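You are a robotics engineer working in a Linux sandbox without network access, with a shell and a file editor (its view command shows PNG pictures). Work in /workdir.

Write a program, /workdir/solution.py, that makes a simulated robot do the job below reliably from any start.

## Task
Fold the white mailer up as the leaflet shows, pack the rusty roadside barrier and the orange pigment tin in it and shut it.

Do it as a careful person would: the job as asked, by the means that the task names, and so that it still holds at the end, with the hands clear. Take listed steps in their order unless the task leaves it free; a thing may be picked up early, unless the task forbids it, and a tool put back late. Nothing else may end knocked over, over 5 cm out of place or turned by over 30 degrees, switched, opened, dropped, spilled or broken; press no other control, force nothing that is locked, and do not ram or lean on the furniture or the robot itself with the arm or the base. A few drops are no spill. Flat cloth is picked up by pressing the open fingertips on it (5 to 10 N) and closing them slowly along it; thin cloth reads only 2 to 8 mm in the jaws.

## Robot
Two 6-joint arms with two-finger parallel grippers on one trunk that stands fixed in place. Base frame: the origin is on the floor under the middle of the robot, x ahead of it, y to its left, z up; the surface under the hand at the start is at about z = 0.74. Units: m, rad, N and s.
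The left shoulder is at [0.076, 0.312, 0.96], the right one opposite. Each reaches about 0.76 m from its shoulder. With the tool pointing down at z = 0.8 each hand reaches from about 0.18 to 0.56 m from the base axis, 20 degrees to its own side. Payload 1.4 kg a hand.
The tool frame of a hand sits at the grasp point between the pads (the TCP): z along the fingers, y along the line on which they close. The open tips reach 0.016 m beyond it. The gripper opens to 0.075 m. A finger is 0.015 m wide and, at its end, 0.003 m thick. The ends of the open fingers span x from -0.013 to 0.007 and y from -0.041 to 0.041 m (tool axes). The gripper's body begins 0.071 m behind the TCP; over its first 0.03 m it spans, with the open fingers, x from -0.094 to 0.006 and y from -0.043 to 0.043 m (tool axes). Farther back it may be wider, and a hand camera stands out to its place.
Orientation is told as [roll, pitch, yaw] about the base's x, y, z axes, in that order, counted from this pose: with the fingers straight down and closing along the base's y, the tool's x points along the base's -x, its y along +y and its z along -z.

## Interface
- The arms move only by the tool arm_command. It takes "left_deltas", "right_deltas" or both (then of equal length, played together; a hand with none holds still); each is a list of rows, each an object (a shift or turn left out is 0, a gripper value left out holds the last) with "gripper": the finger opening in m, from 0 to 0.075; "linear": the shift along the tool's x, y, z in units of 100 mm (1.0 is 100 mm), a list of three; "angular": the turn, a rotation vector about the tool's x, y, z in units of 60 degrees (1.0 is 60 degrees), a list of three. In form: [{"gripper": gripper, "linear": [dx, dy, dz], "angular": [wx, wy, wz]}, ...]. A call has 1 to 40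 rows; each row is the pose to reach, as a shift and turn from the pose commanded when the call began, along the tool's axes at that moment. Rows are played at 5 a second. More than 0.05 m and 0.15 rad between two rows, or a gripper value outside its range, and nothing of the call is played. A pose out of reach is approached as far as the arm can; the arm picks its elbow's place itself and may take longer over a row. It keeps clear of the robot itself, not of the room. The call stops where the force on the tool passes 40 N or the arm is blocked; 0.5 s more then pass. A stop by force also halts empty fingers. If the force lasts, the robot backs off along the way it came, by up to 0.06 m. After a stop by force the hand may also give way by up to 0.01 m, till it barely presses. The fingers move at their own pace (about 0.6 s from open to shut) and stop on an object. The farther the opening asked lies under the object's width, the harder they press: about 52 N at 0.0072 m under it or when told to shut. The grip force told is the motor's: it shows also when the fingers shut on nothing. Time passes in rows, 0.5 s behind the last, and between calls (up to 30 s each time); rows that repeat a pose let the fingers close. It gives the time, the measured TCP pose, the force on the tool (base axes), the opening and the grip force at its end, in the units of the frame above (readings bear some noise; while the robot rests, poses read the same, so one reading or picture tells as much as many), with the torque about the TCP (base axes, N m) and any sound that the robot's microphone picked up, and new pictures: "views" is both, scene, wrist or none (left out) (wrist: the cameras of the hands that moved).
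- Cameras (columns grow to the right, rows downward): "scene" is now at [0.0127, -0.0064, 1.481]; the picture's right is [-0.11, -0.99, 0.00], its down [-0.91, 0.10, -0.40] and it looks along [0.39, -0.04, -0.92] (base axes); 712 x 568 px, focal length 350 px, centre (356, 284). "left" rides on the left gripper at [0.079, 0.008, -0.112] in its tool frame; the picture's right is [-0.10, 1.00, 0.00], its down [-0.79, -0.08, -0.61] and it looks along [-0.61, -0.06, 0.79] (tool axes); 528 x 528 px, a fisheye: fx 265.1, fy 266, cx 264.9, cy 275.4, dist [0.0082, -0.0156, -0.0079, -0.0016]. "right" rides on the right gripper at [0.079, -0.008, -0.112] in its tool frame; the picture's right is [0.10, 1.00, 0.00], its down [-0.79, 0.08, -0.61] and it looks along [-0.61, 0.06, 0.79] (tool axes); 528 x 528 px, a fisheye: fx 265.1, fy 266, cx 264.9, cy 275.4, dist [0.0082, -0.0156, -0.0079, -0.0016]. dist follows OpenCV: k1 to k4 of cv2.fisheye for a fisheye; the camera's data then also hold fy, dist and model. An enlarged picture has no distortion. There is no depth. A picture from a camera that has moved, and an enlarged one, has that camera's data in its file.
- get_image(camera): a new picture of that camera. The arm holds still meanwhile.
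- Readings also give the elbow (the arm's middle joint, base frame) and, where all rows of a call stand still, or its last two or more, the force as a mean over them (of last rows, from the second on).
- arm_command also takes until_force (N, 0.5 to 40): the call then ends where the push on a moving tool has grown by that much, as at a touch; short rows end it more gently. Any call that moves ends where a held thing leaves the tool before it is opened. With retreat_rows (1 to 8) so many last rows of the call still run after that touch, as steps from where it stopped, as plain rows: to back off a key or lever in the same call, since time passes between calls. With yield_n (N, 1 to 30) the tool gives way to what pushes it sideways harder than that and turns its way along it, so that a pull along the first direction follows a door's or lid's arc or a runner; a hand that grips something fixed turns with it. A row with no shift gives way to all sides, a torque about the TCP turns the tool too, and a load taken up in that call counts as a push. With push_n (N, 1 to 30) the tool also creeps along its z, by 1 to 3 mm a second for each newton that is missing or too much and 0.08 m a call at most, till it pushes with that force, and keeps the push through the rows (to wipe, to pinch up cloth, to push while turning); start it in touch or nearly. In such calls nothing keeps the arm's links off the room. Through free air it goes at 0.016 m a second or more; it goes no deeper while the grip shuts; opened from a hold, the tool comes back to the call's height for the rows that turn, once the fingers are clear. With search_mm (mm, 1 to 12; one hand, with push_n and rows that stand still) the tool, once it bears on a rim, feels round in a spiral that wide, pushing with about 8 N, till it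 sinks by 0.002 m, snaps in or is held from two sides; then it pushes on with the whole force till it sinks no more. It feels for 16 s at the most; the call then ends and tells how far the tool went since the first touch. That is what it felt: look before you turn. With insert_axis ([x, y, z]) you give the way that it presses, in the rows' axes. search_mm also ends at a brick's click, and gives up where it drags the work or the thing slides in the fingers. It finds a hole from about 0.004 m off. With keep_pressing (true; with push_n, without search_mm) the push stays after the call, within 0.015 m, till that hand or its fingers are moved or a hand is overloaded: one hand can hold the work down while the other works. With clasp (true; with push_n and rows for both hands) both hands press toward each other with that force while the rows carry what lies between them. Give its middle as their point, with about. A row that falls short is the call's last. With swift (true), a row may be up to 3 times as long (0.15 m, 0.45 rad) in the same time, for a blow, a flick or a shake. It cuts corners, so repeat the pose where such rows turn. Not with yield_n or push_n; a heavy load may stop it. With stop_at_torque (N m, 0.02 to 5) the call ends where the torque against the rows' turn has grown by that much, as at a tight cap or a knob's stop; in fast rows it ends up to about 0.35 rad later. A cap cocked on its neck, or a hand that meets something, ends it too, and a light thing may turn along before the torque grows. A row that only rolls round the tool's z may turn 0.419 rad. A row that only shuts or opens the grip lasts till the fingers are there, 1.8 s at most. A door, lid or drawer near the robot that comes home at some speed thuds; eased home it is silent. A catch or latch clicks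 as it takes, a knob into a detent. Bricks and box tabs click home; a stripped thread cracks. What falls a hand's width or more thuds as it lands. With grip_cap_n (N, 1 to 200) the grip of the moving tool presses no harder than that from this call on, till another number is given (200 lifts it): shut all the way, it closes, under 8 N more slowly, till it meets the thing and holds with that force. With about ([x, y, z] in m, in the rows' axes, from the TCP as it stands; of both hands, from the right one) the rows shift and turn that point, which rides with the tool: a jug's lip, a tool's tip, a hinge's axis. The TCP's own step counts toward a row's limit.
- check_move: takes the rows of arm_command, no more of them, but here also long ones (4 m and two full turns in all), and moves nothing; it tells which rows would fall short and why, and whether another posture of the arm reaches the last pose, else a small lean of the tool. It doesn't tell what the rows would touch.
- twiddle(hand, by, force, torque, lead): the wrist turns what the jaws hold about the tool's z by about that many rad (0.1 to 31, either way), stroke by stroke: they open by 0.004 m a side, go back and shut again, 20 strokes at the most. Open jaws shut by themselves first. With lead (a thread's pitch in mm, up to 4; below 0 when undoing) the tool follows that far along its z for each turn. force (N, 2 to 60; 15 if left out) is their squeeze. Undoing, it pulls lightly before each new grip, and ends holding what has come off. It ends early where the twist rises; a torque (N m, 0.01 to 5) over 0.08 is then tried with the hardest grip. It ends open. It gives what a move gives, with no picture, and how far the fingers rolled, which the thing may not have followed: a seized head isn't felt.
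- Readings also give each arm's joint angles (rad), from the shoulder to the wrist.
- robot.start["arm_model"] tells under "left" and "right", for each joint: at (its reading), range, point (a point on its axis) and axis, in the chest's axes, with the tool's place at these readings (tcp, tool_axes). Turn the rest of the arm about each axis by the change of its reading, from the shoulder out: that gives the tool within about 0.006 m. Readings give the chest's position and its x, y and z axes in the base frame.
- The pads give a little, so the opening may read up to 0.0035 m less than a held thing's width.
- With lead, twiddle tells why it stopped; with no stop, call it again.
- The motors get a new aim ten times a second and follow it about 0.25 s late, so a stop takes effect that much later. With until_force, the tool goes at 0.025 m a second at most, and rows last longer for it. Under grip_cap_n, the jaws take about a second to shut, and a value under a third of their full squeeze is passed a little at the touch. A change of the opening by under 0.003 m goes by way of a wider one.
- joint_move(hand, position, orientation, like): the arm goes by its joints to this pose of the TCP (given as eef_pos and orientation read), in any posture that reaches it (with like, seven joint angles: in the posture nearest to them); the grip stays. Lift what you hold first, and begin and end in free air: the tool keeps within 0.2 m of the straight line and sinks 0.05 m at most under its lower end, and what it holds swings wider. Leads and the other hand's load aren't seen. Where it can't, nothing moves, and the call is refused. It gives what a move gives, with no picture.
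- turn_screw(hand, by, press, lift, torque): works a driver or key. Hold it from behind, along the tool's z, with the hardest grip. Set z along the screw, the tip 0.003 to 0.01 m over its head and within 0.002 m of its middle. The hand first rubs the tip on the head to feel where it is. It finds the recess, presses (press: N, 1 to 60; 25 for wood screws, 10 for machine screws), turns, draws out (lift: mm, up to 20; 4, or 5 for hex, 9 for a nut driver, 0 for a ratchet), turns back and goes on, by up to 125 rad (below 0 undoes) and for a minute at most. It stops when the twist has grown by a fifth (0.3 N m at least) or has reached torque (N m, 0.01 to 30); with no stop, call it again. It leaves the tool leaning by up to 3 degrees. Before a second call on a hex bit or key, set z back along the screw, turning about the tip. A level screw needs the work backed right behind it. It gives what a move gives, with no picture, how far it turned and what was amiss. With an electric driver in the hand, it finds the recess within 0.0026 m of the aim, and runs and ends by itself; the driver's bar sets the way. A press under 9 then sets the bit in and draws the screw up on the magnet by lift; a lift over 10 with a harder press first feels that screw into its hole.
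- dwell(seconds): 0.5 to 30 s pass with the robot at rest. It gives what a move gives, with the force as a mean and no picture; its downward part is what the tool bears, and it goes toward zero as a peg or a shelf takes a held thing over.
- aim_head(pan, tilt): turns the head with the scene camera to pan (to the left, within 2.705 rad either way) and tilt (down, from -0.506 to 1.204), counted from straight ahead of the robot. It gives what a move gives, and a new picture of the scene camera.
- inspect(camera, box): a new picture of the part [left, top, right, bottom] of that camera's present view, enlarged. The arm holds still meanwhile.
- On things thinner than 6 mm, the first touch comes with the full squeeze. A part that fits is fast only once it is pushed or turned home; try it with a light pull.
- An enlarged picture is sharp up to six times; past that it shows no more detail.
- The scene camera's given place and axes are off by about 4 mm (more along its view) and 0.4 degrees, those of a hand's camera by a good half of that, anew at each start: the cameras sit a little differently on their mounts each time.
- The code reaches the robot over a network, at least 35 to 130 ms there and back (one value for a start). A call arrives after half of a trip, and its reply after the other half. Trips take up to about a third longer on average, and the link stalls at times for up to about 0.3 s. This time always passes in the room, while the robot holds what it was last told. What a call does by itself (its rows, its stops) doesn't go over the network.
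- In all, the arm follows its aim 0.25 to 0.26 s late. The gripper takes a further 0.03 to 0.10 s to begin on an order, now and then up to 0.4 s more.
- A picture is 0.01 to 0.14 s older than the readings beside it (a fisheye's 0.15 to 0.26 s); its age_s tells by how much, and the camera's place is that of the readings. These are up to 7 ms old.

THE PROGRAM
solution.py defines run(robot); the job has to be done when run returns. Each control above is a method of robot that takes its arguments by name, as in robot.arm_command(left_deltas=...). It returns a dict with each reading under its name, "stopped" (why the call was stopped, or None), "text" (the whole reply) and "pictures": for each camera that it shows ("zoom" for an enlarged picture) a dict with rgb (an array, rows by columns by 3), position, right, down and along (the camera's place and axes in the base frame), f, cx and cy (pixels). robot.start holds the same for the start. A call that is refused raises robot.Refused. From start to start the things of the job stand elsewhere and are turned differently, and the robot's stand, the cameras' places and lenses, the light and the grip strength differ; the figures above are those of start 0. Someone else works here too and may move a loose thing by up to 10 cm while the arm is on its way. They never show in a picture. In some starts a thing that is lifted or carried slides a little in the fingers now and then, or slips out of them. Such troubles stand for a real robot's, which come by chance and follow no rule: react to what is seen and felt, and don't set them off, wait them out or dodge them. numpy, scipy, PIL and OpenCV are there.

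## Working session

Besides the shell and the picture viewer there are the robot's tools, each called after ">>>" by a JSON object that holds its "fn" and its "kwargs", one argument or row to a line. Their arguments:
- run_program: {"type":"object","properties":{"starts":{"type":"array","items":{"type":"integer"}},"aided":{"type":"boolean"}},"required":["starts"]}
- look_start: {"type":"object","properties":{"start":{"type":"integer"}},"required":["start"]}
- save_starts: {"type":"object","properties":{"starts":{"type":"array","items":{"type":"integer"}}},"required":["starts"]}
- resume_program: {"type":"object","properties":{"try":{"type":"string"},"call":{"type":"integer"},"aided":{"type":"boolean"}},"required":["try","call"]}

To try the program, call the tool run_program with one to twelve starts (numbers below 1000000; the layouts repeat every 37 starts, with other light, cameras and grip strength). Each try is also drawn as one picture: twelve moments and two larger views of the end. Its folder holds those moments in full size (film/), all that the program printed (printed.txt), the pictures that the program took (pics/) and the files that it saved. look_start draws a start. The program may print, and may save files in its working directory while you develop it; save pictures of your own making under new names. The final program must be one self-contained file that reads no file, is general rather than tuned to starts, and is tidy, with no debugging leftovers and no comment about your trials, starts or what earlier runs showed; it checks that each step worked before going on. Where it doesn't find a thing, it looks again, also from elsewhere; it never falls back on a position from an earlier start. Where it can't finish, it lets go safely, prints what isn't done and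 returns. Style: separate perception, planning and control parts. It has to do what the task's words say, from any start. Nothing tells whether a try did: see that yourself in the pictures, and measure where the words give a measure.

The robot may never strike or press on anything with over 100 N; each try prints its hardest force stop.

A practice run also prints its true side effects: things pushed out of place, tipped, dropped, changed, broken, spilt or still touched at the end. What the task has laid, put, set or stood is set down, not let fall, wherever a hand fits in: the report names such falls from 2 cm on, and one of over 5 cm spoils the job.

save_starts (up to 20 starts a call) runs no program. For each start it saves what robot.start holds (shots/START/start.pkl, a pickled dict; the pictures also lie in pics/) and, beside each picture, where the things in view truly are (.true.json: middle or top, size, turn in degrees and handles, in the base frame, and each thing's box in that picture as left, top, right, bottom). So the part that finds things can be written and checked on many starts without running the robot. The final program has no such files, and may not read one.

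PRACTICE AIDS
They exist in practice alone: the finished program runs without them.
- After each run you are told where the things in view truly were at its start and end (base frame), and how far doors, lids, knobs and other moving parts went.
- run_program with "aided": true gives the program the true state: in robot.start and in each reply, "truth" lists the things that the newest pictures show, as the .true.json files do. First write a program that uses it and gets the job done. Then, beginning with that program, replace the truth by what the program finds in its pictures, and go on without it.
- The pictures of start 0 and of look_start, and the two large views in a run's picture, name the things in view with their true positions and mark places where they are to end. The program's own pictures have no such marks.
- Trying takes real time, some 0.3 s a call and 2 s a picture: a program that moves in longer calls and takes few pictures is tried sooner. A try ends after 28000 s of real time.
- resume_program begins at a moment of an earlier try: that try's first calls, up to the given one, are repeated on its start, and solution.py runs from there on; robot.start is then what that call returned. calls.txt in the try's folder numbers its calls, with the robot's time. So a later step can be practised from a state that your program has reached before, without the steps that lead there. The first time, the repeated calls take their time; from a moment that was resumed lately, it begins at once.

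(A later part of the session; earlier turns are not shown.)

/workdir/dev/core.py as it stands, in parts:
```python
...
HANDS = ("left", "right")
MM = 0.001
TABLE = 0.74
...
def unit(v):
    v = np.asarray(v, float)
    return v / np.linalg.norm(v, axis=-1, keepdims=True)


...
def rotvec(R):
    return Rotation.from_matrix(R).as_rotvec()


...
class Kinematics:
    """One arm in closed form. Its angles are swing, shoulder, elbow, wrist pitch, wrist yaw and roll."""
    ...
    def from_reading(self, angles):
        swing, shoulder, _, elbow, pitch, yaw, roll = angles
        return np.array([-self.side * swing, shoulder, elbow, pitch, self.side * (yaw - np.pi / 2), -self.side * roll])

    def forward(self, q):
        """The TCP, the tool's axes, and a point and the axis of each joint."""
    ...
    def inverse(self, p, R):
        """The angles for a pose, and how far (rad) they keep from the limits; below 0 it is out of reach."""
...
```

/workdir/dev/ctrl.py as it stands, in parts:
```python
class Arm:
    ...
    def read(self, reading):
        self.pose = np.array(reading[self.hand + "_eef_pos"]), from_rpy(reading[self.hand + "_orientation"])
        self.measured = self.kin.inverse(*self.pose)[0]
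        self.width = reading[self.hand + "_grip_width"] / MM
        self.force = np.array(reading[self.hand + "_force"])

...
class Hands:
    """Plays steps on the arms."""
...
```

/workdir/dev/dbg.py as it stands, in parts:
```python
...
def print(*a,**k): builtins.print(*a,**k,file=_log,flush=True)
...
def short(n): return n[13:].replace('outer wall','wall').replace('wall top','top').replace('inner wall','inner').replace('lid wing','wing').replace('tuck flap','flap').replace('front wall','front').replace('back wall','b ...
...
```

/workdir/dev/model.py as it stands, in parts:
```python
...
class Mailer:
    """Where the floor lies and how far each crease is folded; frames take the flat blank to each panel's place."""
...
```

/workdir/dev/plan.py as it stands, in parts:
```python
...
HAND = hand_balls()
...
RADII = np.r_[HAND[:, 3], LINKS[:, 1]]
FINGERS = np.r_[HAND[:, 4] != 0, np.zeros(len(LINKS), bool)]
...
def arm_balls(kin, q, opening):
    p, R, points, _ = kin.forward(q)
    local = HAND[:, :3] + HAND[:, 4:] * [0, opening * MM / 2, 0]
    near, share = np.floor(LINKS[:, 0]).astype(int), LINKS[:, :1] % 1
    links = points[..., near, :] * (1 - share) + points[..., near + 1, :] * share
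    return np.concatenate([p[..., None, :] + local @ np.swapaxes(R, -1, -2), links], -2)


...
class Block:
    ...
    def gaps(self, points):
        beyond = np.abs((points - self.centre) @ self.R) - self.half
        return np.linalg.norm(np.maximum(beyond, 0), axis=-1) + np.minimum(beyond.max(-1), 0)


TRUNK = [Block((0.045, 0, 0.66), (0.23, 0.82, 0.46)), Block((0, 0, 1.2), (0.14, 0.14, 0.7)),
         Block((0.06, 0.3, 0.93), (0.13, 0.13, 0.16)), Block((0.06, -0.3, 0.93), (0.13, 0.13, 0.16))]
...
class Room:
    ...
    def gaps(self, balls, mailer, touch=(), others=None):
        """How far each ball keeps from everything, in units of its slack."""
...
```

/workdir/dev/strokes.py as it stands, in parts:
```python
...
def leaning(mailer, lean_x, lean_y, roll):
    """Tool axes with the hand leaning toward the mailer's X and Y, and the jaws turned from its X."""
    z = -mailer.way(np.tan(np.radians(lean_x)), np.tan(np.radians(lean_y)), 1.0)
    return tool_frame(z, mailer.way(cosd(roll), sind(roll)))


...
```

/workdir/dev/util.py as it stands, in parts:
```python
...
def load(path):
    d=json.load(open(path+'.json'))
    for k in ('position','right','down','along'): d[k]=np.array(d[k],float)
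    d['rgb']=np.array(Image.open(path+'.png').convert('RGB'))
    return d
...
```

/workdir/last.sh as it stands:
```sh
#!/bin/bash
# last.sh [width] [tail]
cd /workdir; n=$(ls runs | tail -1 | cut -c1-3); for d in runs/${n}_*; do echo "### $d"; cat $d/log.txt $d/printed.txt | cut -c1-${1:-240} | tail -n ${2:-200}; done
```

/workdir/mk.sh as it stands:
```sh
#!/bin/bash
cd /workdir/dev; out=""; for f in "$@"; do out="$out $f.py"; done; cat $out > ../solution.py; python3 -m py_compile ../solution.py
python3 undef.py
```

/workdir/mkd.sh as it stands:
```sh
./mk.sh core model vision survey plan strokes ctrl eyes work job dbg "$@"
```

```bash
cd /workdir; ./last.sh; grep -v -E "^right_|^chest|^head" $(ls -d runs/* | tail -1)/texts.txt | sed -n '/#160/,/#163/p' | cut -c1-300
```

```text
### runs/029_start2
>> creep
  plan L 5.6 roll=-14 twist=3 slant=12 last_slant=54 pitch=-28 last_pitch=-39 along=-45 out=49
  plan R 2.8 x=52 y=35 lean_x=25 lean_y=-2 roll=97
  [158] look 313/318 [ 0.  -0.   0.9] front=67 Linner=75 @388.6,135.6,-74.2 | front=67? Linner=75? @387,139,-74
  [159] pinned R tip[50, 30, 3] err[2, -4, -1] w=0.0 F[1, -1, 20] | front=67? Linner=75? @387,139,-74
[-38.98    5.175 134.676  23.058  -0.266  37.076] [[-67.655  43.311  98.528  67.39   35.631   8.23 ]]
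[  8.945 -11.491  10.843 -13.636 -10.872   8.584]
[  8.923 -11.495  10.847 -13.652 -10.862   8.621]
[  8.914 -11.479  10.821 -13.637 -10.865   8.611]
== creep call 163 t=333 real=36
#160 arm_command {'left_deltas': 10}
time: 329.7
left_eef_pos: [0.2648, 0.1236, 0.8302]
left_orientation: [0.346, 0.391, -1.283]
left_force: [-1.0, 3.2, 0.0]
left_wrist_torque: [-0.05, 0.01, -0.03]
left_grip_width: 0.0
left_finger_force: 42.2
left_joint angles: [1.016, 0.562, 0.0, 1.906, 0.96, 2.005, -0.274]
left_elbow: [0.145, 0.163, 1.183]
left hand out of reach, approached as far as the arm can: row 7 (row 7: the arm would meet the other arm; short by 0.006 m and 0.087 rad)
left joints allow a turn about the tool's z of: [0.873, 0.0]
#161 arm_command {'left_deltas': 3}
time: 330.8
left_eef_pos: [0.2648, 0.1235, 0.8302]
left_orientation: [0.346, 0.391, -1.284]
left_force: [-0.1, 2.2, 0.8]
left_mean force: [-0.65, 2.46, 0.54]
left_wrist_torque: [-0.07, 0.03, -0.04]
left_grip_width: 0.0
left_finger_force: 42.4
left_joint angles: [1.016, 0.562, 0.0, 1.906, 0.96, 2.005, -0.274]
left_elbow: [0.145, 0.163, 1.183]
left joints allow a turn about the tool's z of: [0.873, 0.0]
#162 arm_command {'left_deltas': 3}
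time: 332.0
left_eef_pos: [0.2648, 0.1234, 0.8302]
left_orientation: [0.346, 0.391, -1.284]
left_force: [-0.4, 3.0, 0.6]
left_mean force: [-0.44, 2.49, 0.58]
left_wrist_torque: [-0.03, 0.05, 0.0]
left_grip_width: 0.0
left_finger_force: 42.0
left_joint angles: [1.016, 0.562, 0.0, 1.906, 0.96, 2.005, -0.274]
left_elbow: [0.145, 0.163, 1.183]
left joints allow a turn about the tool's z of: [0.873, 0.0]
#163 arm_command {'left_deltas': 3}
```

```bash
cd /workdir; sed -n '/#160/,/#161/p' runs/029_start2/texts.txt | grep right; cat > dev/t19.py <<'E'
import os; os.environ['PARTS']='core model vision plan'; exec(open('dev/lib.py').read())
import re
t=open('runs/029_start2/texts.txt').read().split('#160')[1].split('#161')[0]
B={}
for h in HANDS:
    k=Kinematics(h); q=k.from_reading(eval(re.search(h+r'_joint angles: (.*)',t).group(1))); B[h]=arm_balls(k,q,0); print(h,np.degrees(q)); print(k.forward(q)[2],k.forward(q)[0])
d=np.linalg.norm(B['left'][:,None]-B['right'],axis=2)-RADII[:,None]-RADII
for i in np.argsort(d.ravel())[:3]:
    a,b=np.unravel_index(i,d.shape); print(d[a,b],a,b,len(HAND),B['left'][a],B['right'][b])
E
python3 dev/t19.py; ls runs/029_start2/film
```

```text
right_eef_pos: [0.4294, 0.0918, 0.7598]
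right_orientation: [0.072, 0.458, -1.138]
right_force: [-0.7, -0.8, 21.5]
right_wrist_torque: [-0.1, -0.06, 0.02]
right_grip_width: 0.0
right_finger_force: 43.1
right_joint angles: [0.611, 1.122, 0.0, 1.152, 0.703, 1.138, 1.803]
right_elbow: [0.271, -0.1519, 1.0751]
left [-58.2125  32.2002 109.2058  55.0039  24.878   15.699 ]
[[ 0.06    0.3     0.    ]
 [ 0.0705  0.283   0.96  ]
 [ 0.1446  0.1634  1.1834]
 [ 0.2499 -0.0063  1.0293]
 [ 0.2388  0.0114  0.9583]
 [ 0.2388  0.0114  0.9583]] [0.2644 0.1235 0.8304]
right [ 35.0077  64.2859  66.0047  40.2789  24.7974 103.3043]
[[ 0.06   -0.3     0.    ]
 [ 0.0764 -0.2885  0.96  ]
 [ 0.2712 -0.1521  1.0745]
 [ 0.4561 -0.0226  0.9619]
 [ 0.466  -0.0156  0.8889]
 [ 0.466  -0.0156  0.8889]] [0.4297 0.0916 0.7593]
0.04306050111460942 81 84 79 [ 0.2499 -0.0063  1.0293] [ 0.3174 -0.1197  1.0464]
0.05206266977515109 81 85 79 [ 0.2499 -0.0063  1.0293] [ 0.2712 -0.1521  1.0745]
0.05610000961989512 81 83 79 [ 0.2499 -0.0063  1.0293] [ 0.3636 -0.0873  1.0182]
00_310s.png
01_310s.png
02_310s.png
03_328s.png
04_328s.png
05_328s.png
06_328s.png
07_328s.png
08_328s.png
09_333s.png
10_333s.png
11_333s.png
```

View /workdir/runs/029_start2/film.png

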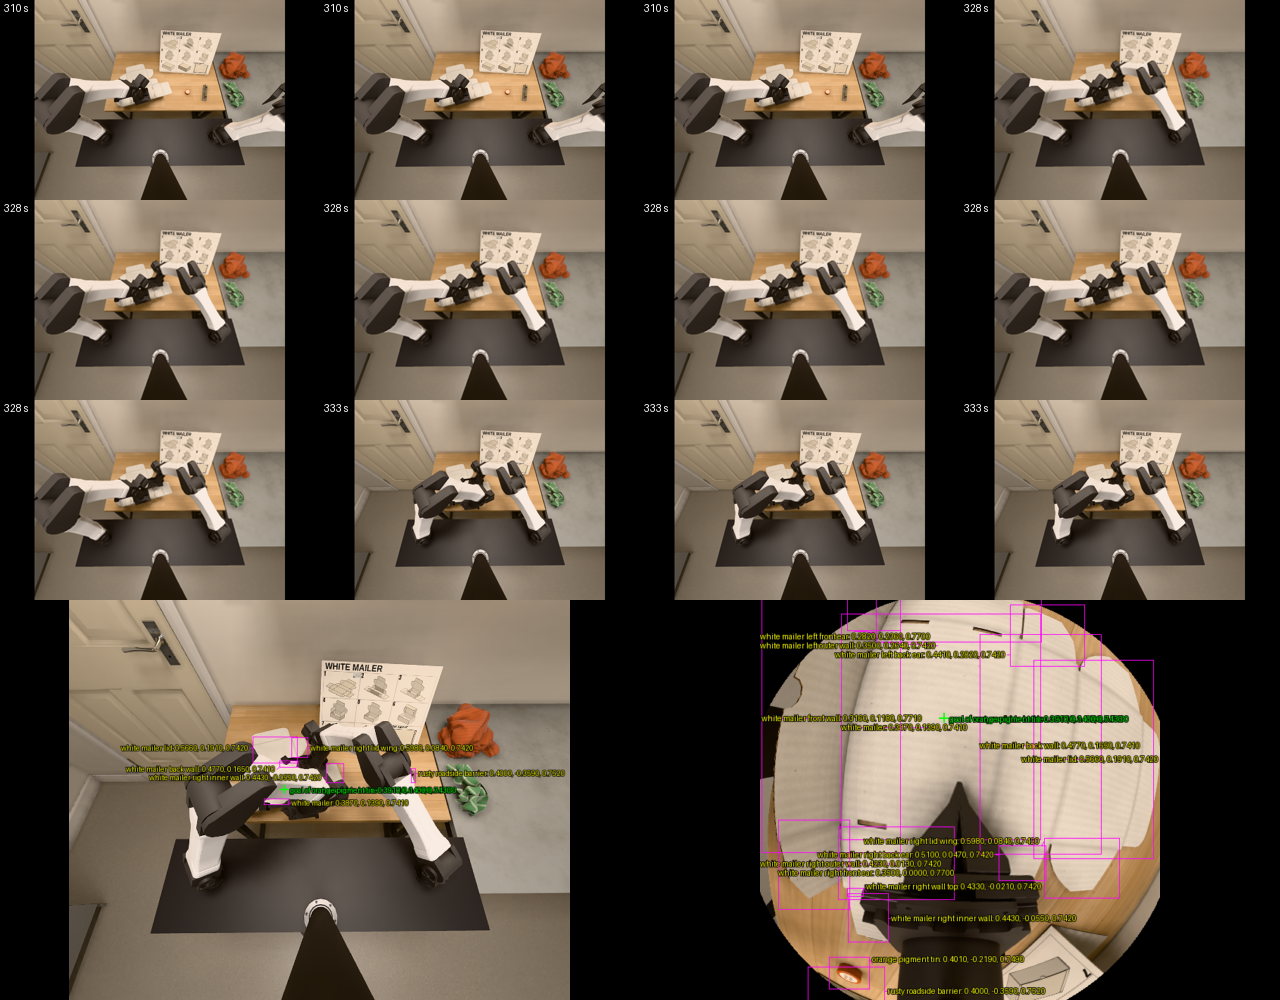

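```bash
cd /workdir; cat > dev/e16.py <<'E'
def run(robot):
    H=Hands(robot); rng=np.random.default_rng(1); m=Mailer([0.35,0,TABLE],np.eye(3)); out=[]
    def cfg(h,lo,hi,lean):
        while True:
            p=rng.uniform(lo,hi); R=leaning(m,*rng.uniform((-lean,-lean,-180),(lean,lean,180))); q,mg=H[h].kin.inverse(p,R)
            if mg>0.1: return q
    for i in range(420):
        if i%3<2: Q={h:cfg(h,(0.22,-0.09,0.76),(0.45,0.09,0.92),60) for h in HANDS}
        else:
            h=HANDS[i%2]; Q={h:cfg(h,(0.08,-0.2,0.76),(0.27,0.3,1.0),75)}
        t=np.r_[np.linspace(0,0.55,8)[1:],np.linspace(0.55,1,34)[1:]]; a={}; W={}
        for h,q in Q.items():
            W[h]=H[h].measured+t[:,None]*(q-H[h].measured); p,R=H[h].kin.forward(W[h])[:2]; p0,R0=H[h].pose
            a[h+'_deltas']=[{"gripper":0.0 if i%2 else 0.075,"linear":(R0.T@(pp-p0)*10).tolist(),"angular":(rotvec(R0.T@RR)*3/np.pi).tolist()} for pp,RR in zip(p,R)]
        try: r=robot.check_move(**a)['text']
        except robot.Refused as e: r='REF '+str(e)
        out.append((W,r))
        if i<6: print(r)
    pickle.dump(out,open('guard.pkl','wb'))
E
./mkd.sh e16
```

```text
(no output)
```

>>> {"fn": "run_program", "kwargs": {
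  "starts": [2]
}}

```text
start 2: the program ran to its end; ended at 22 s after 420 calls; force stops 0; side effects: none; picture: runs/030_start2/film.png
truly, at the start (base frame, m): white mailer middle [0.426, 0.18, 0.741], turned -42.0 degrees; rusty roadside barrier middle [0.4, -0.359, 0.752], turned 166.0 degrees; white mailer inside top [0.429, 0.183, 0.743], turned -42.0 degrees; orange pigment tin middle [0.401, -0.219, 0.749], turned 87.0 degrees; white mailer right front ear middle [0.454, 0.03, 0.741], turned to -0.0 degrees (shut 90.0, open 0.0); white mailer left inner wall middle [0.277, 0.317, 0.741], turned to 0.0 degrees (shut 90.0, open 0.0); white mailer left wall top middle [0.303, 0.293, 0.741], turned to 0.0 degrees (shut 90.0, open 0.0); white mailer left back ear middle [0.398, 0.331, 0.741], turned to 0.0 degrees (shut 90.0, open 0.0); white mailer left outer wall middle [0.329, 0.269, 0.741], turned to 0.0 degrees (shut 90.0, open 0.0); mailer leaflet middle [0.687, -0.216, 0.873], turned -95.0 degrees; white mailer front wall middle [0.363, 0.111, 0.741], turned to 0.0 degrees (shut 90.0, open 0.0); white mailer left lid wing middle [0.47, 0.394, 0.741], turned to 0.0 degrees (shut 90.0, open 0.0); white mailer right inner wall middle [0.576, 0.044, 0.741], turned to 0.0 degrees (shut 90.0, open 0.0); white mailer right wall top middle [0.549, 0.068, 0.741], turned to 0.0 degrees (shut 90.0, open 0.0); white mailer right outer wall middle [0.523, 0.092, 0.741], turned to 0.0 degrees (shut 90.0, open 0.0); white mailer left front ear middle [0.273, 0.194, 0.741], turned to -0.0 degrees (shut 90.0, open 0.0)
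truly, at the end (base frame, m): white mailer middle [0.426, 0.18, 0.741], turned -42.0 degrees; rusty roadside barrier middle [0.4, -0.359, 0.752], turned 166.0 degrees; white mailer inside top [0.429, 0.183, 0.743], turned -42.0 degrees; orange pigment tin middle [0.401, -0.219, 0.749], turned 87.0 degrees; white mailer right front ear middle [0.454, 0.03, 0.741], turned to -0.0 degrees (shut 90.0, open 0.0); white mailer left inner wall middle [0.277, 0.317, 0.741], turned to 0.0 degrees (shut 90.0, open 0.0); white mailer left wall top middle [0.303, 0.293, 0.741], turned to 0.0 degrees (shut 90.0, open 0.0); white mailer left back ear middle [0.398, 0.331, 0.741], turned to 0.0 degrees (shut 90.0, open 0.0); white mailer left outer wall middle [0.329, 0.269, 0.741], turned to 0.0 degrees (shut 90.0, open 0.0); mailer leaflet middle [0.687, -0.216, 0.873], turned -95.0 degrees; white mailer front wall middle [0.363, 0.111, 0.741], turned to 0.0 degrees (shut 90.0, open 0.0); white mailer left lid wing middle [0.47, 0.394, 0.741], turned to 0.0 degrees (shut 90.0, open 0.0); white mailer right inner wall middle [0.576, 0.044, 0.741], turned to 0.0 degrees (shut 90.0, open 0.0); white mailer right wall top middle [0.549, 0.068, 0.741], turned to 0.0 degrees (shut 90.0, open 0.0); white mailer right outer wall middle [0.523, 0.092, 0.741], turned to 0.0 degrees (shut 90.0, open 0.0); white mailer left front ear middle [0.273, 0.194, 0.741], turned to -0.0 degrees (shut 90.0, open 0.0)
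truly, parts that move: white mailer right front ear turns from 90 (shut) to 0 (open) degrees: -0 at the start, -0 to -0 on the way, -0 at the end; white mailer left inner wall turns from 90 (shut) to 0 (open) degrees: 0 at the start, 0 to 0 on the way, 0 at the end; white mailer left wall top turns from 90 (shut) to 0 (open) degrees: 0 at the start, 0 to 0 on the way, 0 at the end; white mailer left back ear turns from 90 (shut) to 0 (open) degrees: 0 at the start, 0 to 0 on the way, 0 at the end; white mailer left outer wall turns from 90 (shut) to 0 (open) degrees: 0 at the start, 0 to 0 on the way, 0 at the end; white mailer front wall turns from 90 (shut) to 0 (open) degrees: 0 at the start, 0 to 0 on the way, 0 at the end; white mailer left lid wing turns from 90 (shut) to 0 (open) degrees: 0 at the start, 0 to 0 on the way, 0 at the end; white mailer right inner wall turns from 90 (shut) to 0 (open) degrees: 0 at the start, 0 to 0 on the way, 0 at the end
```

```bash
cd /workdir; ./last.sh 500
```

```text
### runs/030_start2
left hand would fall short: row 27, 28, 29, 30, 31, 32, 33, 34, 35, 36, 37, 38, 39, 40 (row 27: the arm would meet the other arm; short by 0.01 m and 0.017 rad; another posture of the arm reaches the last pose)
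left hand would fall short: row 27, 28, 29, 30, 31, 32, 33, 34, 35, 36, 37, 38, 39, 40 (row 27: the arm would meet the robot's body; short by 0.005 m and 0.017 rad; no clear posture reaches the last pose from here; it does with the tool turned by [-0.035, 0.227, -0.122] rad about the base axes)
every row is in reach
every row is in reach
every row is in reach
right hand would fall short: row 23, 24, 25, 26, 27, 28, 29, 30, 31, 32, 33, 34, 35, 36, 37, 38, 39, 40 (row 23: the arm would meet the robot's body; short by 0.004 m and 0.017 rad; no clear posture reaches the last pose from here)
```

```bash
cd /workdir; cat > dev/t20.py <<'E'
import os; os.environ['PARTS']='core model vision plan'; exec(open('dev/lib.py').read())
import re,collections
D=pickle.load(open('runs/030_start2/guard.pkl','rb')); K={h:Kinematics(h) for h in HANDS}
ev=[]
for i,(W,r) in enumerate(D):
    f=re.findall(r'(left|right) hand would fall short.*?\(row (\d+): ([^;]*);',r)
    if f:
        h,k,w=min(f,key=lambda x:int(x[1])); ev.append((i,h,int(k)-1,w))
print(collections.Counter(e[3] for e in ev))
def chain(h,q):
    p,R,P,_=K[h].forward(q); return np.array([P[1],P[2],P[3],P[4],p+R@[-0.044,0,-0.07],p]),R
def seg(a,b,n=30): return np.linspace(a,b,n)
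names=['upper','fore','link','hand','finger']
rows=[]
for i,h,k,w in ev:
    if 'other arm' not in w or k<8: continue
    W=D[i][0]; C={x:chain(x,(W[x][k]+W[x][k-1])/2)[0] for x in HANDS}
    d=np.array([[np.linalg.norm(seg(*C['left'][a:a+2])[:,None]-seg(*C['right'][b:b+2]),axis=2).min() for b in range(5)] for a in range(5)])
    B={x:arm_balls(K[x],(W[x][k]+W[x][k-1])/2,0 if i%2 else 75) for x in HANDS}; g=np.linalg.norm(B['left'][:,None]-B['right'],axis=2)-RADII[:,None]-RADII
    a,b=np.unravel_index(d.argmin(),d.shape); u,v=np.unravel_index(g.argmin(),g.shape)
    rows.append((tuple(sorted((names[a],names[b]))),round(d.min()*1000),round(g.min()*1000)))
for key in sorted(set(r[0] for r in rows)): print(key,sorted(r[1:] for r in rows if r[0]==key))
rows=[]
for i,h,k,w in ev:
    if 'body' not in w or k<8: continue
    W=D[i][0]; q=(W[h][k]+W[h][k-1])/2; B=arm_balls(K[h],q,0 if i%2 else 75); g=np.array([t.gaps(B[:-2])-RADII[:-2] for t in TRUNK]); t,b=np.unravel_index(g.argmin(),g.shape)
    rows.append(((int(t),'link%d'%(b-len(HAND)) if b>=len(HAND) else 'finger' if FINGERS[b] else 'cam' if HAND[b,0]>0.01 else 'body'),round(g.min()*1000)))
for key in sorted(set(r[0] for r in rows)): print(key,sorted(r[1] for r in rows if r[0]==key))
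E
python3 dev/t20.py
```

```text
Counter({'the arm would meet the other arm': 141, "the arm would meet the robot's body": 85, 'joint 4 at its end (1 is at the shoulder)': 2})Traceback (most recent call last):
  File "/workdir/dev/t20.py", line 17, in <module>
    W=D[i][0]; C={x:chain(x,(W[x][k]+W[x][k-1])/2)[0] for x in HANDS}
                             ~^^^
KeyError: 'right'
```

```bash
cd /workdir; sed -i "s/if 'other arm' not in w or k<8: continue/if 'other arm' not in w or k<8 or len(D[i][0])<2: continue/" dev/t20.py; python3 dev/t20.py
```

```text
Counter({'the arm would meet the other arm': 141, "the arm would meet the robot's body": 85, 'joint 4 at its end (1 is at the shoulder)': 2})
('finger', 'finger') [(35, -19), (49, -11), (54, -10), (55, -14), (56, -12), (66, -20), (66, 13), (68, -2), (69, -30), (78, -6), (91, -11), (92, -9), (93, -20), (95, 36), (104, -20), (111, 13), (125, 49), (128, 41), (148, 24), (152, 49)]
('finger', 'hand') [(26, -22), (58, -24), (67, -19), (67, -18), (68, -28), (69, -5), (70, -11), (75, -10), (77, -12), (81, 0), (86, -15), (88, -15), (93, 17), (97, 6), (100, -17), (102, 21), (103, -8), (122, 37), (125, 6), (125, 7), (125, 16), (125, 16), (126, -1), (126, 38), (128, 49), (135, 21), (154, 73)]
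('finger', 'link') [(106, 26), (107, 15), (126, 25)]
('fore', 'fore') [(66, -16), (85, 1), (97, -1), (104, -1), (106, -9), (110, 23), (125, 41), (127, -25)]
('fore', 'hand') [(128, 35), (139, 55), (175, 69)]
('fore', 'link') [(98, 17), (104, 22), (108, 26), (118, 36), (121, 39), (123, 41), (124, 34), (125, 43), (127, 44), (132, 50), (137, 31), (143, 7), (160, 69)]
('hand', 'hand') [(82, -13), (98, -8), (99, 2), (103, 7), (109, 5), (110, -6), (110, -4), (111, 14), (113, 13), (115, 21), (118, -2), (118, 5), (119, -18), (120, 14), (123, 7), (124, -23), (124, 18), (126, 15), (127, 10), (127, 24), (130, 31), (131, 21), (150, 50)]
('hand', 'link') [(83, -5), (92, -5), (101, 12), (107, -1), (108, 10), (118, 40), (119, 29), (124, 20), (125, 42), (128, 27), (129, 33), (137, 1), (137, 45), (140, 61), (152, 56), (158, 61), (169, 78)]
('link', 'link') [(120, 6), (120, 34), (123, 19), (124, 38), (125, 39), (126, 33), (126, 48), (133, 54), (140, 51), (144, 64), (147, 45), (147, 63)]
(0, 'body') [-18, -18, -12, -12, -6, -6, -5, -5, -4, -3, -3, 5, 6, 6, 7, 8, 16, 20]
(0, 'cam') [-37, -36, -35, -35, -32, -28, -22, -21, -18, -17, -16, -12, -11, -11, -10, -7, -5, -5, -5]
(0, 'finger') [-26, -25, -25, -24, -24, -22, -18, -17, -6, -6, 0, 2, 2, 3, 3, 6, 10, 11, 12, 39]
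(0, 'link0') [-32, -23, -20, -14, -13, -7, -7, 7]
(0, 'link1') [-22, -21, -10, -7]
(0, 'link2') [0, 3]
(1, 'cam') [-68, -8]
(1, 'link2') [-69]
(1, 'link5') [-54, -11, -6]
(2, 'body') [-17]
(2, 'cam') [-8, -5, 10]
(2, 'finger') [-21]
(3, 'cam') [-21, -11]
```

```bash
cd /workdir; python3 - <<'E'
s=open('dev/e16.py').read()
s=s.replace("range(420)","range(500)").replace("if i%3<2:","if True:").replace("(0.22,-0.09,0.76),(0.45,0.09,0.92),60","(0.25,-0.07,0.76),(0.45,0.07,0.86),50")
s=s.replace("        for h,q in Q.items():\n","        for h,q in Q.items():\n            t=np.r_[np.linspace(0,1,7)[1:],np.ones(34)] if h==HANDS[i//2%2] else np.r_[np.zeros(6),0.2,0.4,np.linspace(0.5,1,32)]\n")
open('dev/e16.py','w').write(s)
E
./mkd.sh e16
```

```text
(no output)
```

>>> {"fn": "resume_program", "kwargs": {
  "try": "030_start2",
  "call": 1
}}

```text
start 2: the program ran to its end; ended at 26 s after 500 calls; force stops 0; side effects: none; picture: runs/031_start2/film.png
truly, at the start (base frame, m): white mailer middle [0.426, 0.18, 0.741], turned -42.0 degrees; rusty roadside barrier middle [0.4, -0.359, 0.752], turned 166.0 degrees; white mailer inside top [0.429, 0.183, 0.743], turned -42.0 degrees; orange pigment tin middle [0.401, -0.219, 0.749], turned 87.0 degrees; white mailer right front ear middle [0.454, 0.03, 0.741], turned to -0.0 degrees (shut 90.0, open 0.0); white mailer left inner wall middle [0.277, 0.317, 0.741], turned to 0.0 degrees (shut 90.0, open 0.0); white mailer left wall top middle [0.303, 0.293, 0.741], turned to 0.0 degrees (shut 90.0, open 0.0); white mailer left back ear middle [0.398, 0.331, 0.741], turned to 0.0 degrees (shut 90.0, open 0.0); white mailer left outer wall middle [0.329, 0.269, 0.741], turned to 0.0 degrees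 (shut 90.0, open 0.0); mailer leaflet middle [0.687, -0.216, 0.873], turned -95.0 degrees; white mailer front wall middle [0.363, 0.111, 0.741], turned to 0.0 degrees (shut 90.0, open 0.0); white mailer left lid wing middle [0.47, 0.394, 0.741], turned to 0.0 degrees (shut 90.0, open 0.0); white mailer right inner wall middle [0.576, 0.044, 0.741], turned to 0.0 degrees (shut 90.0, open 0.0); white mailer right wall top middle [0.549, 0.068, 0.741], turned to 0.0 degrees (shut 90.0, open 0.0); white mailer right outer wall middle [0.523, 0.092, 0.741], turned to 0.0 degrees (shut 90.0, open 0.0); white mailer left front ear middle [0.273, 0.194, 0.741], turned to -0.0 degrees (shut 90.0, open 0.0)
truly, at the end (base frame, m): white mailer middle [0.426, 0.18, 0.741], turned -42.0 degrees; rusty roadside barrier middle [0.4, -0.359, 0.752], turned 166.0 degrees; white mailer inside top [0.429, 0.183, 0.743], turned -42.0 degrees; orange pigment tin middle [0.401, -0.219, 0.749], turned 87.0 degrees; white mailer right front ear middle [0.454, 0.03, 0.741], turned to -0.0 degrees (shut 90.0, open 0.0); white mailer left inner wall middle [0.277, 0.317, 0.741], turned to 0.0 degrees (shut 90.0, open 0.0); white mailer left wall top middle [0.303, 0.293, 0.741], turned to 0.0 degrees (shut 90.0, open 0.0); white mailer left back ear middle [0.398, 0.331, 0.741], turned to 0.0 degrees (shut 90.0, open 0.0); white mailer left outer wall middle [0.329, 0.269, 0.741], turned to 0.0 degrees (shut 90.0, open 0.0); mailer leaflet middle [0.687, -0.216, 0.873], turned -95.0 degrees; white mailer front wall middle [0.363, 0.111, 0.741], turned to 0.0 degrees (shut 90.0, open 0.0); white mailer left lid wing middle [0.47, 0.394, 0.741], turned to 0.0 degrees (shut 90.0, open 0.0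); white mailer right inner wall middle [0.576, 0.044, 0.741], turned to 0.0 degrees (shut 90.0, open 0.0); white mailer right wall top middle [0.549, 0.068, 0.741], turned to 0.0 degrees (shut 90.0, open 0.0); white mailer right outer wall middle [0.523, 0.092, 0.741], turned to 0.0 degrees (shut 90.0, open 0.0); white mailer left front ear middle [0.273, 0.194, 0.741], turned to -0.0 degrees (shut 90.0, open 0.0)
truly, parts that move: white mailer right front ear turns from 90 (shut) to 0 (open) degrees: -0 at the start, -0 to -0 on the way, -0 at the end; white mailer left inner wall turns from 90 (shut) to 0 (open) degrees: 0 at the start, 0 to 0 on the way, 0 at the end; white mailer left wall top turns from 90 (shut) to 0 (open) degrees: 0 at the start, 0 to 0 on the way, 0 at the end; white mailer left back ear turns from 90 (shut) to 0 (open) degrees: 0 at the start, 0 to 0 on the way, 0 at the end; white mailer left outer wall turns from 90 (shut) to 0 (open) degrees: 0 at the start, 0 to 0 on the way, 0 at the end; white mailer front wall turns from 90 (shut) to 0 (open) degrees: 0 at the start, 0 to 0 on the way, 0 at the end; white mailer left lid wing turns from 90 (shut) to 0 (open) degrees: 0 at the start, 0 to 0 on the way, 0 at the end; white mailer right inner wall turns from 90 (shut) to 0 (open) degrees: 0 at the start, 0 to 0 on the way, 0 at the end
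```

```bash
cd /workdir; ./last.sh 200 4; sed -i 's/030_start2/031_start2/' dev/t20.py; python3 dev/t20.py
```

```text
### runs/031_start2
left hand would fall short: row 31, 32, 33, 34, 35, 36, 37, 38, 39, 40 (row 31: the arm would meet the other arm; short by 0.007 m and 0.017 rad; another posture of the arm reaches the last pose)
right hand would fall short: row 12, 13, 14, 15, 16, 17, 18, 19, 20, 21, 22, 23, 24, 25, 26, 27, 28, 29, 30, 31, 32, 33, 34, 35, 36, 37, 38, 39, 40 (row 12: the arm would meet the other arm; short by 
left hand would fall short: row 6, 7 (row 6: the arm would meet the other arm; short by 0.072 m and 0.122 rad; no clear posture reaches the last pose from here; it does with the tool turned by [-0.384
right hand would fall short: row 7 (row 7: the arm would meet the other arm; short by 0.063 m and 0.244 rad; another posture of the arm reaches the last pose)
Counter({'the arm would meet the other arm': 350, "the arm would meet the robot's body": 36})
('finger', 'finger') [(1, -24), (3, -29), (10, -12), (15, -23), (19, -15), (25, -24), (27, -14), (29, -22), (29, -21), (33, -28), (34, -26), (34, 1), (35, -37), (36, -24), (36, -22), (36, -14), (37, -27), (37, -5), (38, -18), (42, -26), (44, -8), (45, -18), (45, -2), (47, -10), (50, -25), (50, -11), (51, -22), (51, -16), (52, -15), (52, -13), (52, -13), (53, 1), (54, -20), (54, -12), (55, -33), (58, -25), (58, -19), (59, -26), (60, -21), (61, -18), (67, -4), (70, -5), (72, -12), (73, -3), (77, -15), (80, 14), (81, -14), (81, -6), (82, 1), (83, 6), (83, 6), (86, -26), (86, -23), (91, -9), (91, 19), (93, -12), (93, 29), (95, 9), (98, 3), (99, -14), (100, -17), (100, 42), (101, -16), (102, -7), (103, -15), (107, 33), (107, 34), (109, 42), (111, -27), (112, -5), (113, -9), (117, 5), (118, 22), (119, -14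), (119, -9), (120, -5), (121, 16), (123, -1), (126, 39), (130, 31), (132, 21), (142, 54), (143, 45), (149, 44)]
('finger', 'fore') [(138, 45), (141, 37), (170, 5)]
('finger', 'hand') [(27, -19), (43, -26), (44, -16), (48, -24), (48, -22), (53, -22), (67, -7), (73, -21), (76, -2), (78, -14), (80, -23), (80, 1), (81, 18), (83, -8), (83, 0), (89, 19), (91, 1), (94, 1), (97, 4), (105, -11), (106, -1), (106, 8), (107, -3), (109, 9), (110, -21), (110, -3), (110, 48), (111, 1), (113, -3), (113, 18), (113, 21), (114, 32), (115, -7), (115, 41), (116, 23), (117, -9), (117, 7), (119, 20), (120, 0), (121, 1), (124, -26), (125, 33), (129, 1), (141, 60), (141, 60), (142, 67), (143, 40), (143, 72), (145, 43), (149, -9), (150, 48), (156, 61), (157, 54), (159, 74), (218, 55)]
('finger', 'link') [(139, 33), (139, 50), (143, 43)]
('fore', 'fore') [(63, -15), (80, -28), (82, -18), (90, 13), (91, 8), (94, 0), (96, -5), (113, -5), (113, 14), (125, 42), (127, 20), (131, -5), (136, 52), (172, 31)]
('fore', 'hand') [(115, 33), (125, 44), (126, -22), (126, 13), (126, 20), (151, 70), (153, 58), (158, 73), (177, 72)]
('fore', 'link') [(79, -3), (100, 19), (102, 21), (106, 21), (107, 25), (109, 27), (113, 4), (114, -7), (116, 34), (118, 36), (124, -8), (124, -1), (125, 4), (130, 44), (131, 30), (138, 18), (139, 57), (160, 70)]
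('hand', 'hand') [(74, -20), (81, -14), (81, -2), (82, -24), (84, -11), (85, -13), (89, -13), (99, -18), (100, -13), (100, -7), (101, -2), (102, 5), (107, 13), (109, -9), (112, -2), (112, 5), (115, 13), (116, -5), (117, -1), (117, 3), (119, 15), (119, 20), (121, 21), (127, -5), (129, 16), (131, 23), (144, 55), (145, 41), (158, 53), (168, 69)]
('hand', 'link') [(119, 31), (122, 14), (127, 25), (134, 16), (136, 22), (137, -26), (139, 27), (142, 29), (145, 51)]
('link', 'link') [(117, 36), (121, 41), (124, 22), (126, 34), (128, 18), (128, 45), (130, 33), (135, 39), (144, 35), (212, 47)]
(0, 'body') [0]
(0, 'cam') [-9]
```

```bash
cd /workdir; cat > dev/t21.py <<'E'
import os; os.environ['PARTS']='core model vision plan'; exec(open('dev/lib.py').read())
import re,collections
D=pickle.load(open('runs/031_start2/guard.pkl','rb')); K={h:Kinematics(h) for h in HANDS}
def frames(h,q):
    p,R,P,A=K[h].forward(q); ac=A[1]
    u=unit(P[2]-P[1]); f=unit(P[3]-P[2]); l=unit(P[4]-P[3])
    return [(P[2],np.c_[u,ac,np.cross(u,ac)]),(P[3],np.c_[f,ac,np.cross(f,ac)]),(P[4],np.c_[l,ac,np.cross(l,ac)]),(p,R)]
S=[];Y=[];info=[]
for i,(W,r) in enumerate(D):
    mover=HANDS[1-i//2%2]
    f=re.findall(r'(left|right) hand would fall short: row ([\d, ]+)\(row (\d+): ([^;]*);',r)
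    if not f:
        for k in (25,32,39): S.append([frames(h,W[h][k]) for h in HANDS]); Y.append(0); info.append((i,k))
        continue
    if len(f)>1 or f[0][0]!=mover or 'other' not in f[0][3] or int(f[0][2])<10: continue
    k=int(f[0][2])-1
    S.append([frames(h,(W[h][k]+W[h][k-1])/2) for h in HANDS]); Y.append(1); info.append((i,k))
Y=np.array(Y); O=np.array([[[f[0] for f in a] for a in s] for s in S]); RR=np.array([[[f[1] for f in a] for a in s] for s in S]); print(Y.sum(),len(Y),collections.Counter((HANDS[1-i//2%2]) for (i,k),y in zip(info,Y) if y))
init=[(0,-90,0,0,45),(0,0,0,0,60),(1,-190,0,20,55),(1,-125,0,20,50),(1,-60,0,10,50),(1,0,0,0,55),(2,0,0,0,50),(2,0,0,60,45),(2,0,0,-60,30),(3,-44,0,-125,45),(3,-70,25,-86,30),(3,-70,-25,-86,30),(3,-20,25,-86,30),(3,-20,-25,-86,30),(3,-15,0,-40,30),(3,0,0,0,20),(3,85,0,-125,25),(3,40,0,-110,15)]
F=np.array([a[0] for a in init]); x0=np.array([a[1:] for a in init],float)
def gap(x):
    x=x.reshape(-1,4); C=O[:,:,F]+np.einsum('nhsij,sj->nhsi',RR[:,:,F],x[:,:3]*MM)
    g=np.linalg.norm(C[:,0,:,None]-C[:,1,None],axis=-1)*1000-x[:,3][:,None]-x[:,3]
    return g.reshape(len(g),-1)
def res(x):
    g=gap(x); m=g.min(1); m=m-3*np.log(np.exp(-(g-m[:,None])/3).sum(1))
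    return np.r_[np.where(Y==1,m,np.minimum(m,0))/5,(x-x0.ravel())/25]
x=least_squares(res,x0.ravel(),loss='soft_l1',max_nfev=40).x
for f,a in zip(F,x.reshape(-1,4)): print(f,a.round())
m=gap(x).min(1); print(np.percentile(m[Y==1],[0,5,25,50,75,95,100]).round(),np.percentile(m[Y==0],[0,1,5]).round())
E
time python3 dev/t21.py
```

```text
218 560 Counter({'left': 166, 'right': 52})
0 [-90.   0.   3.  42.]
0 [ 4.  4. -3. 56.]
1 [-197.   -5.   34.   58.]
1 [-115.  -15.   38.   44.]
1 [-48.  18.   7.  40.]
1 [-0. -3. -1. 48.]
2 [-20.  -1.   1.  32.]
2 [-9.  1. 63. 38.]
2 [ 16.  13. -38.  10.]
3 [ -54.   -9. -149.   22.]
3 [-86.  48. -83.  14.]
3 [-76. -68. -60.  11.]
3 [ -7.  58. -81.   7.]
3 [ -7. -61. -67.  10.]
3 [-21.  -1. -36.  13.]
3 [14. 25.  9.  8.]
3 [ 102.   -1. -130.    6.]
3 [  58.    7. -127.    4.]
[-16.  -7.  -2.   0.   3.   8.  28.] [-11.  -3.  -0.]
real	0m34.612s
user	0m29.970s
sys	0m7.699s
```

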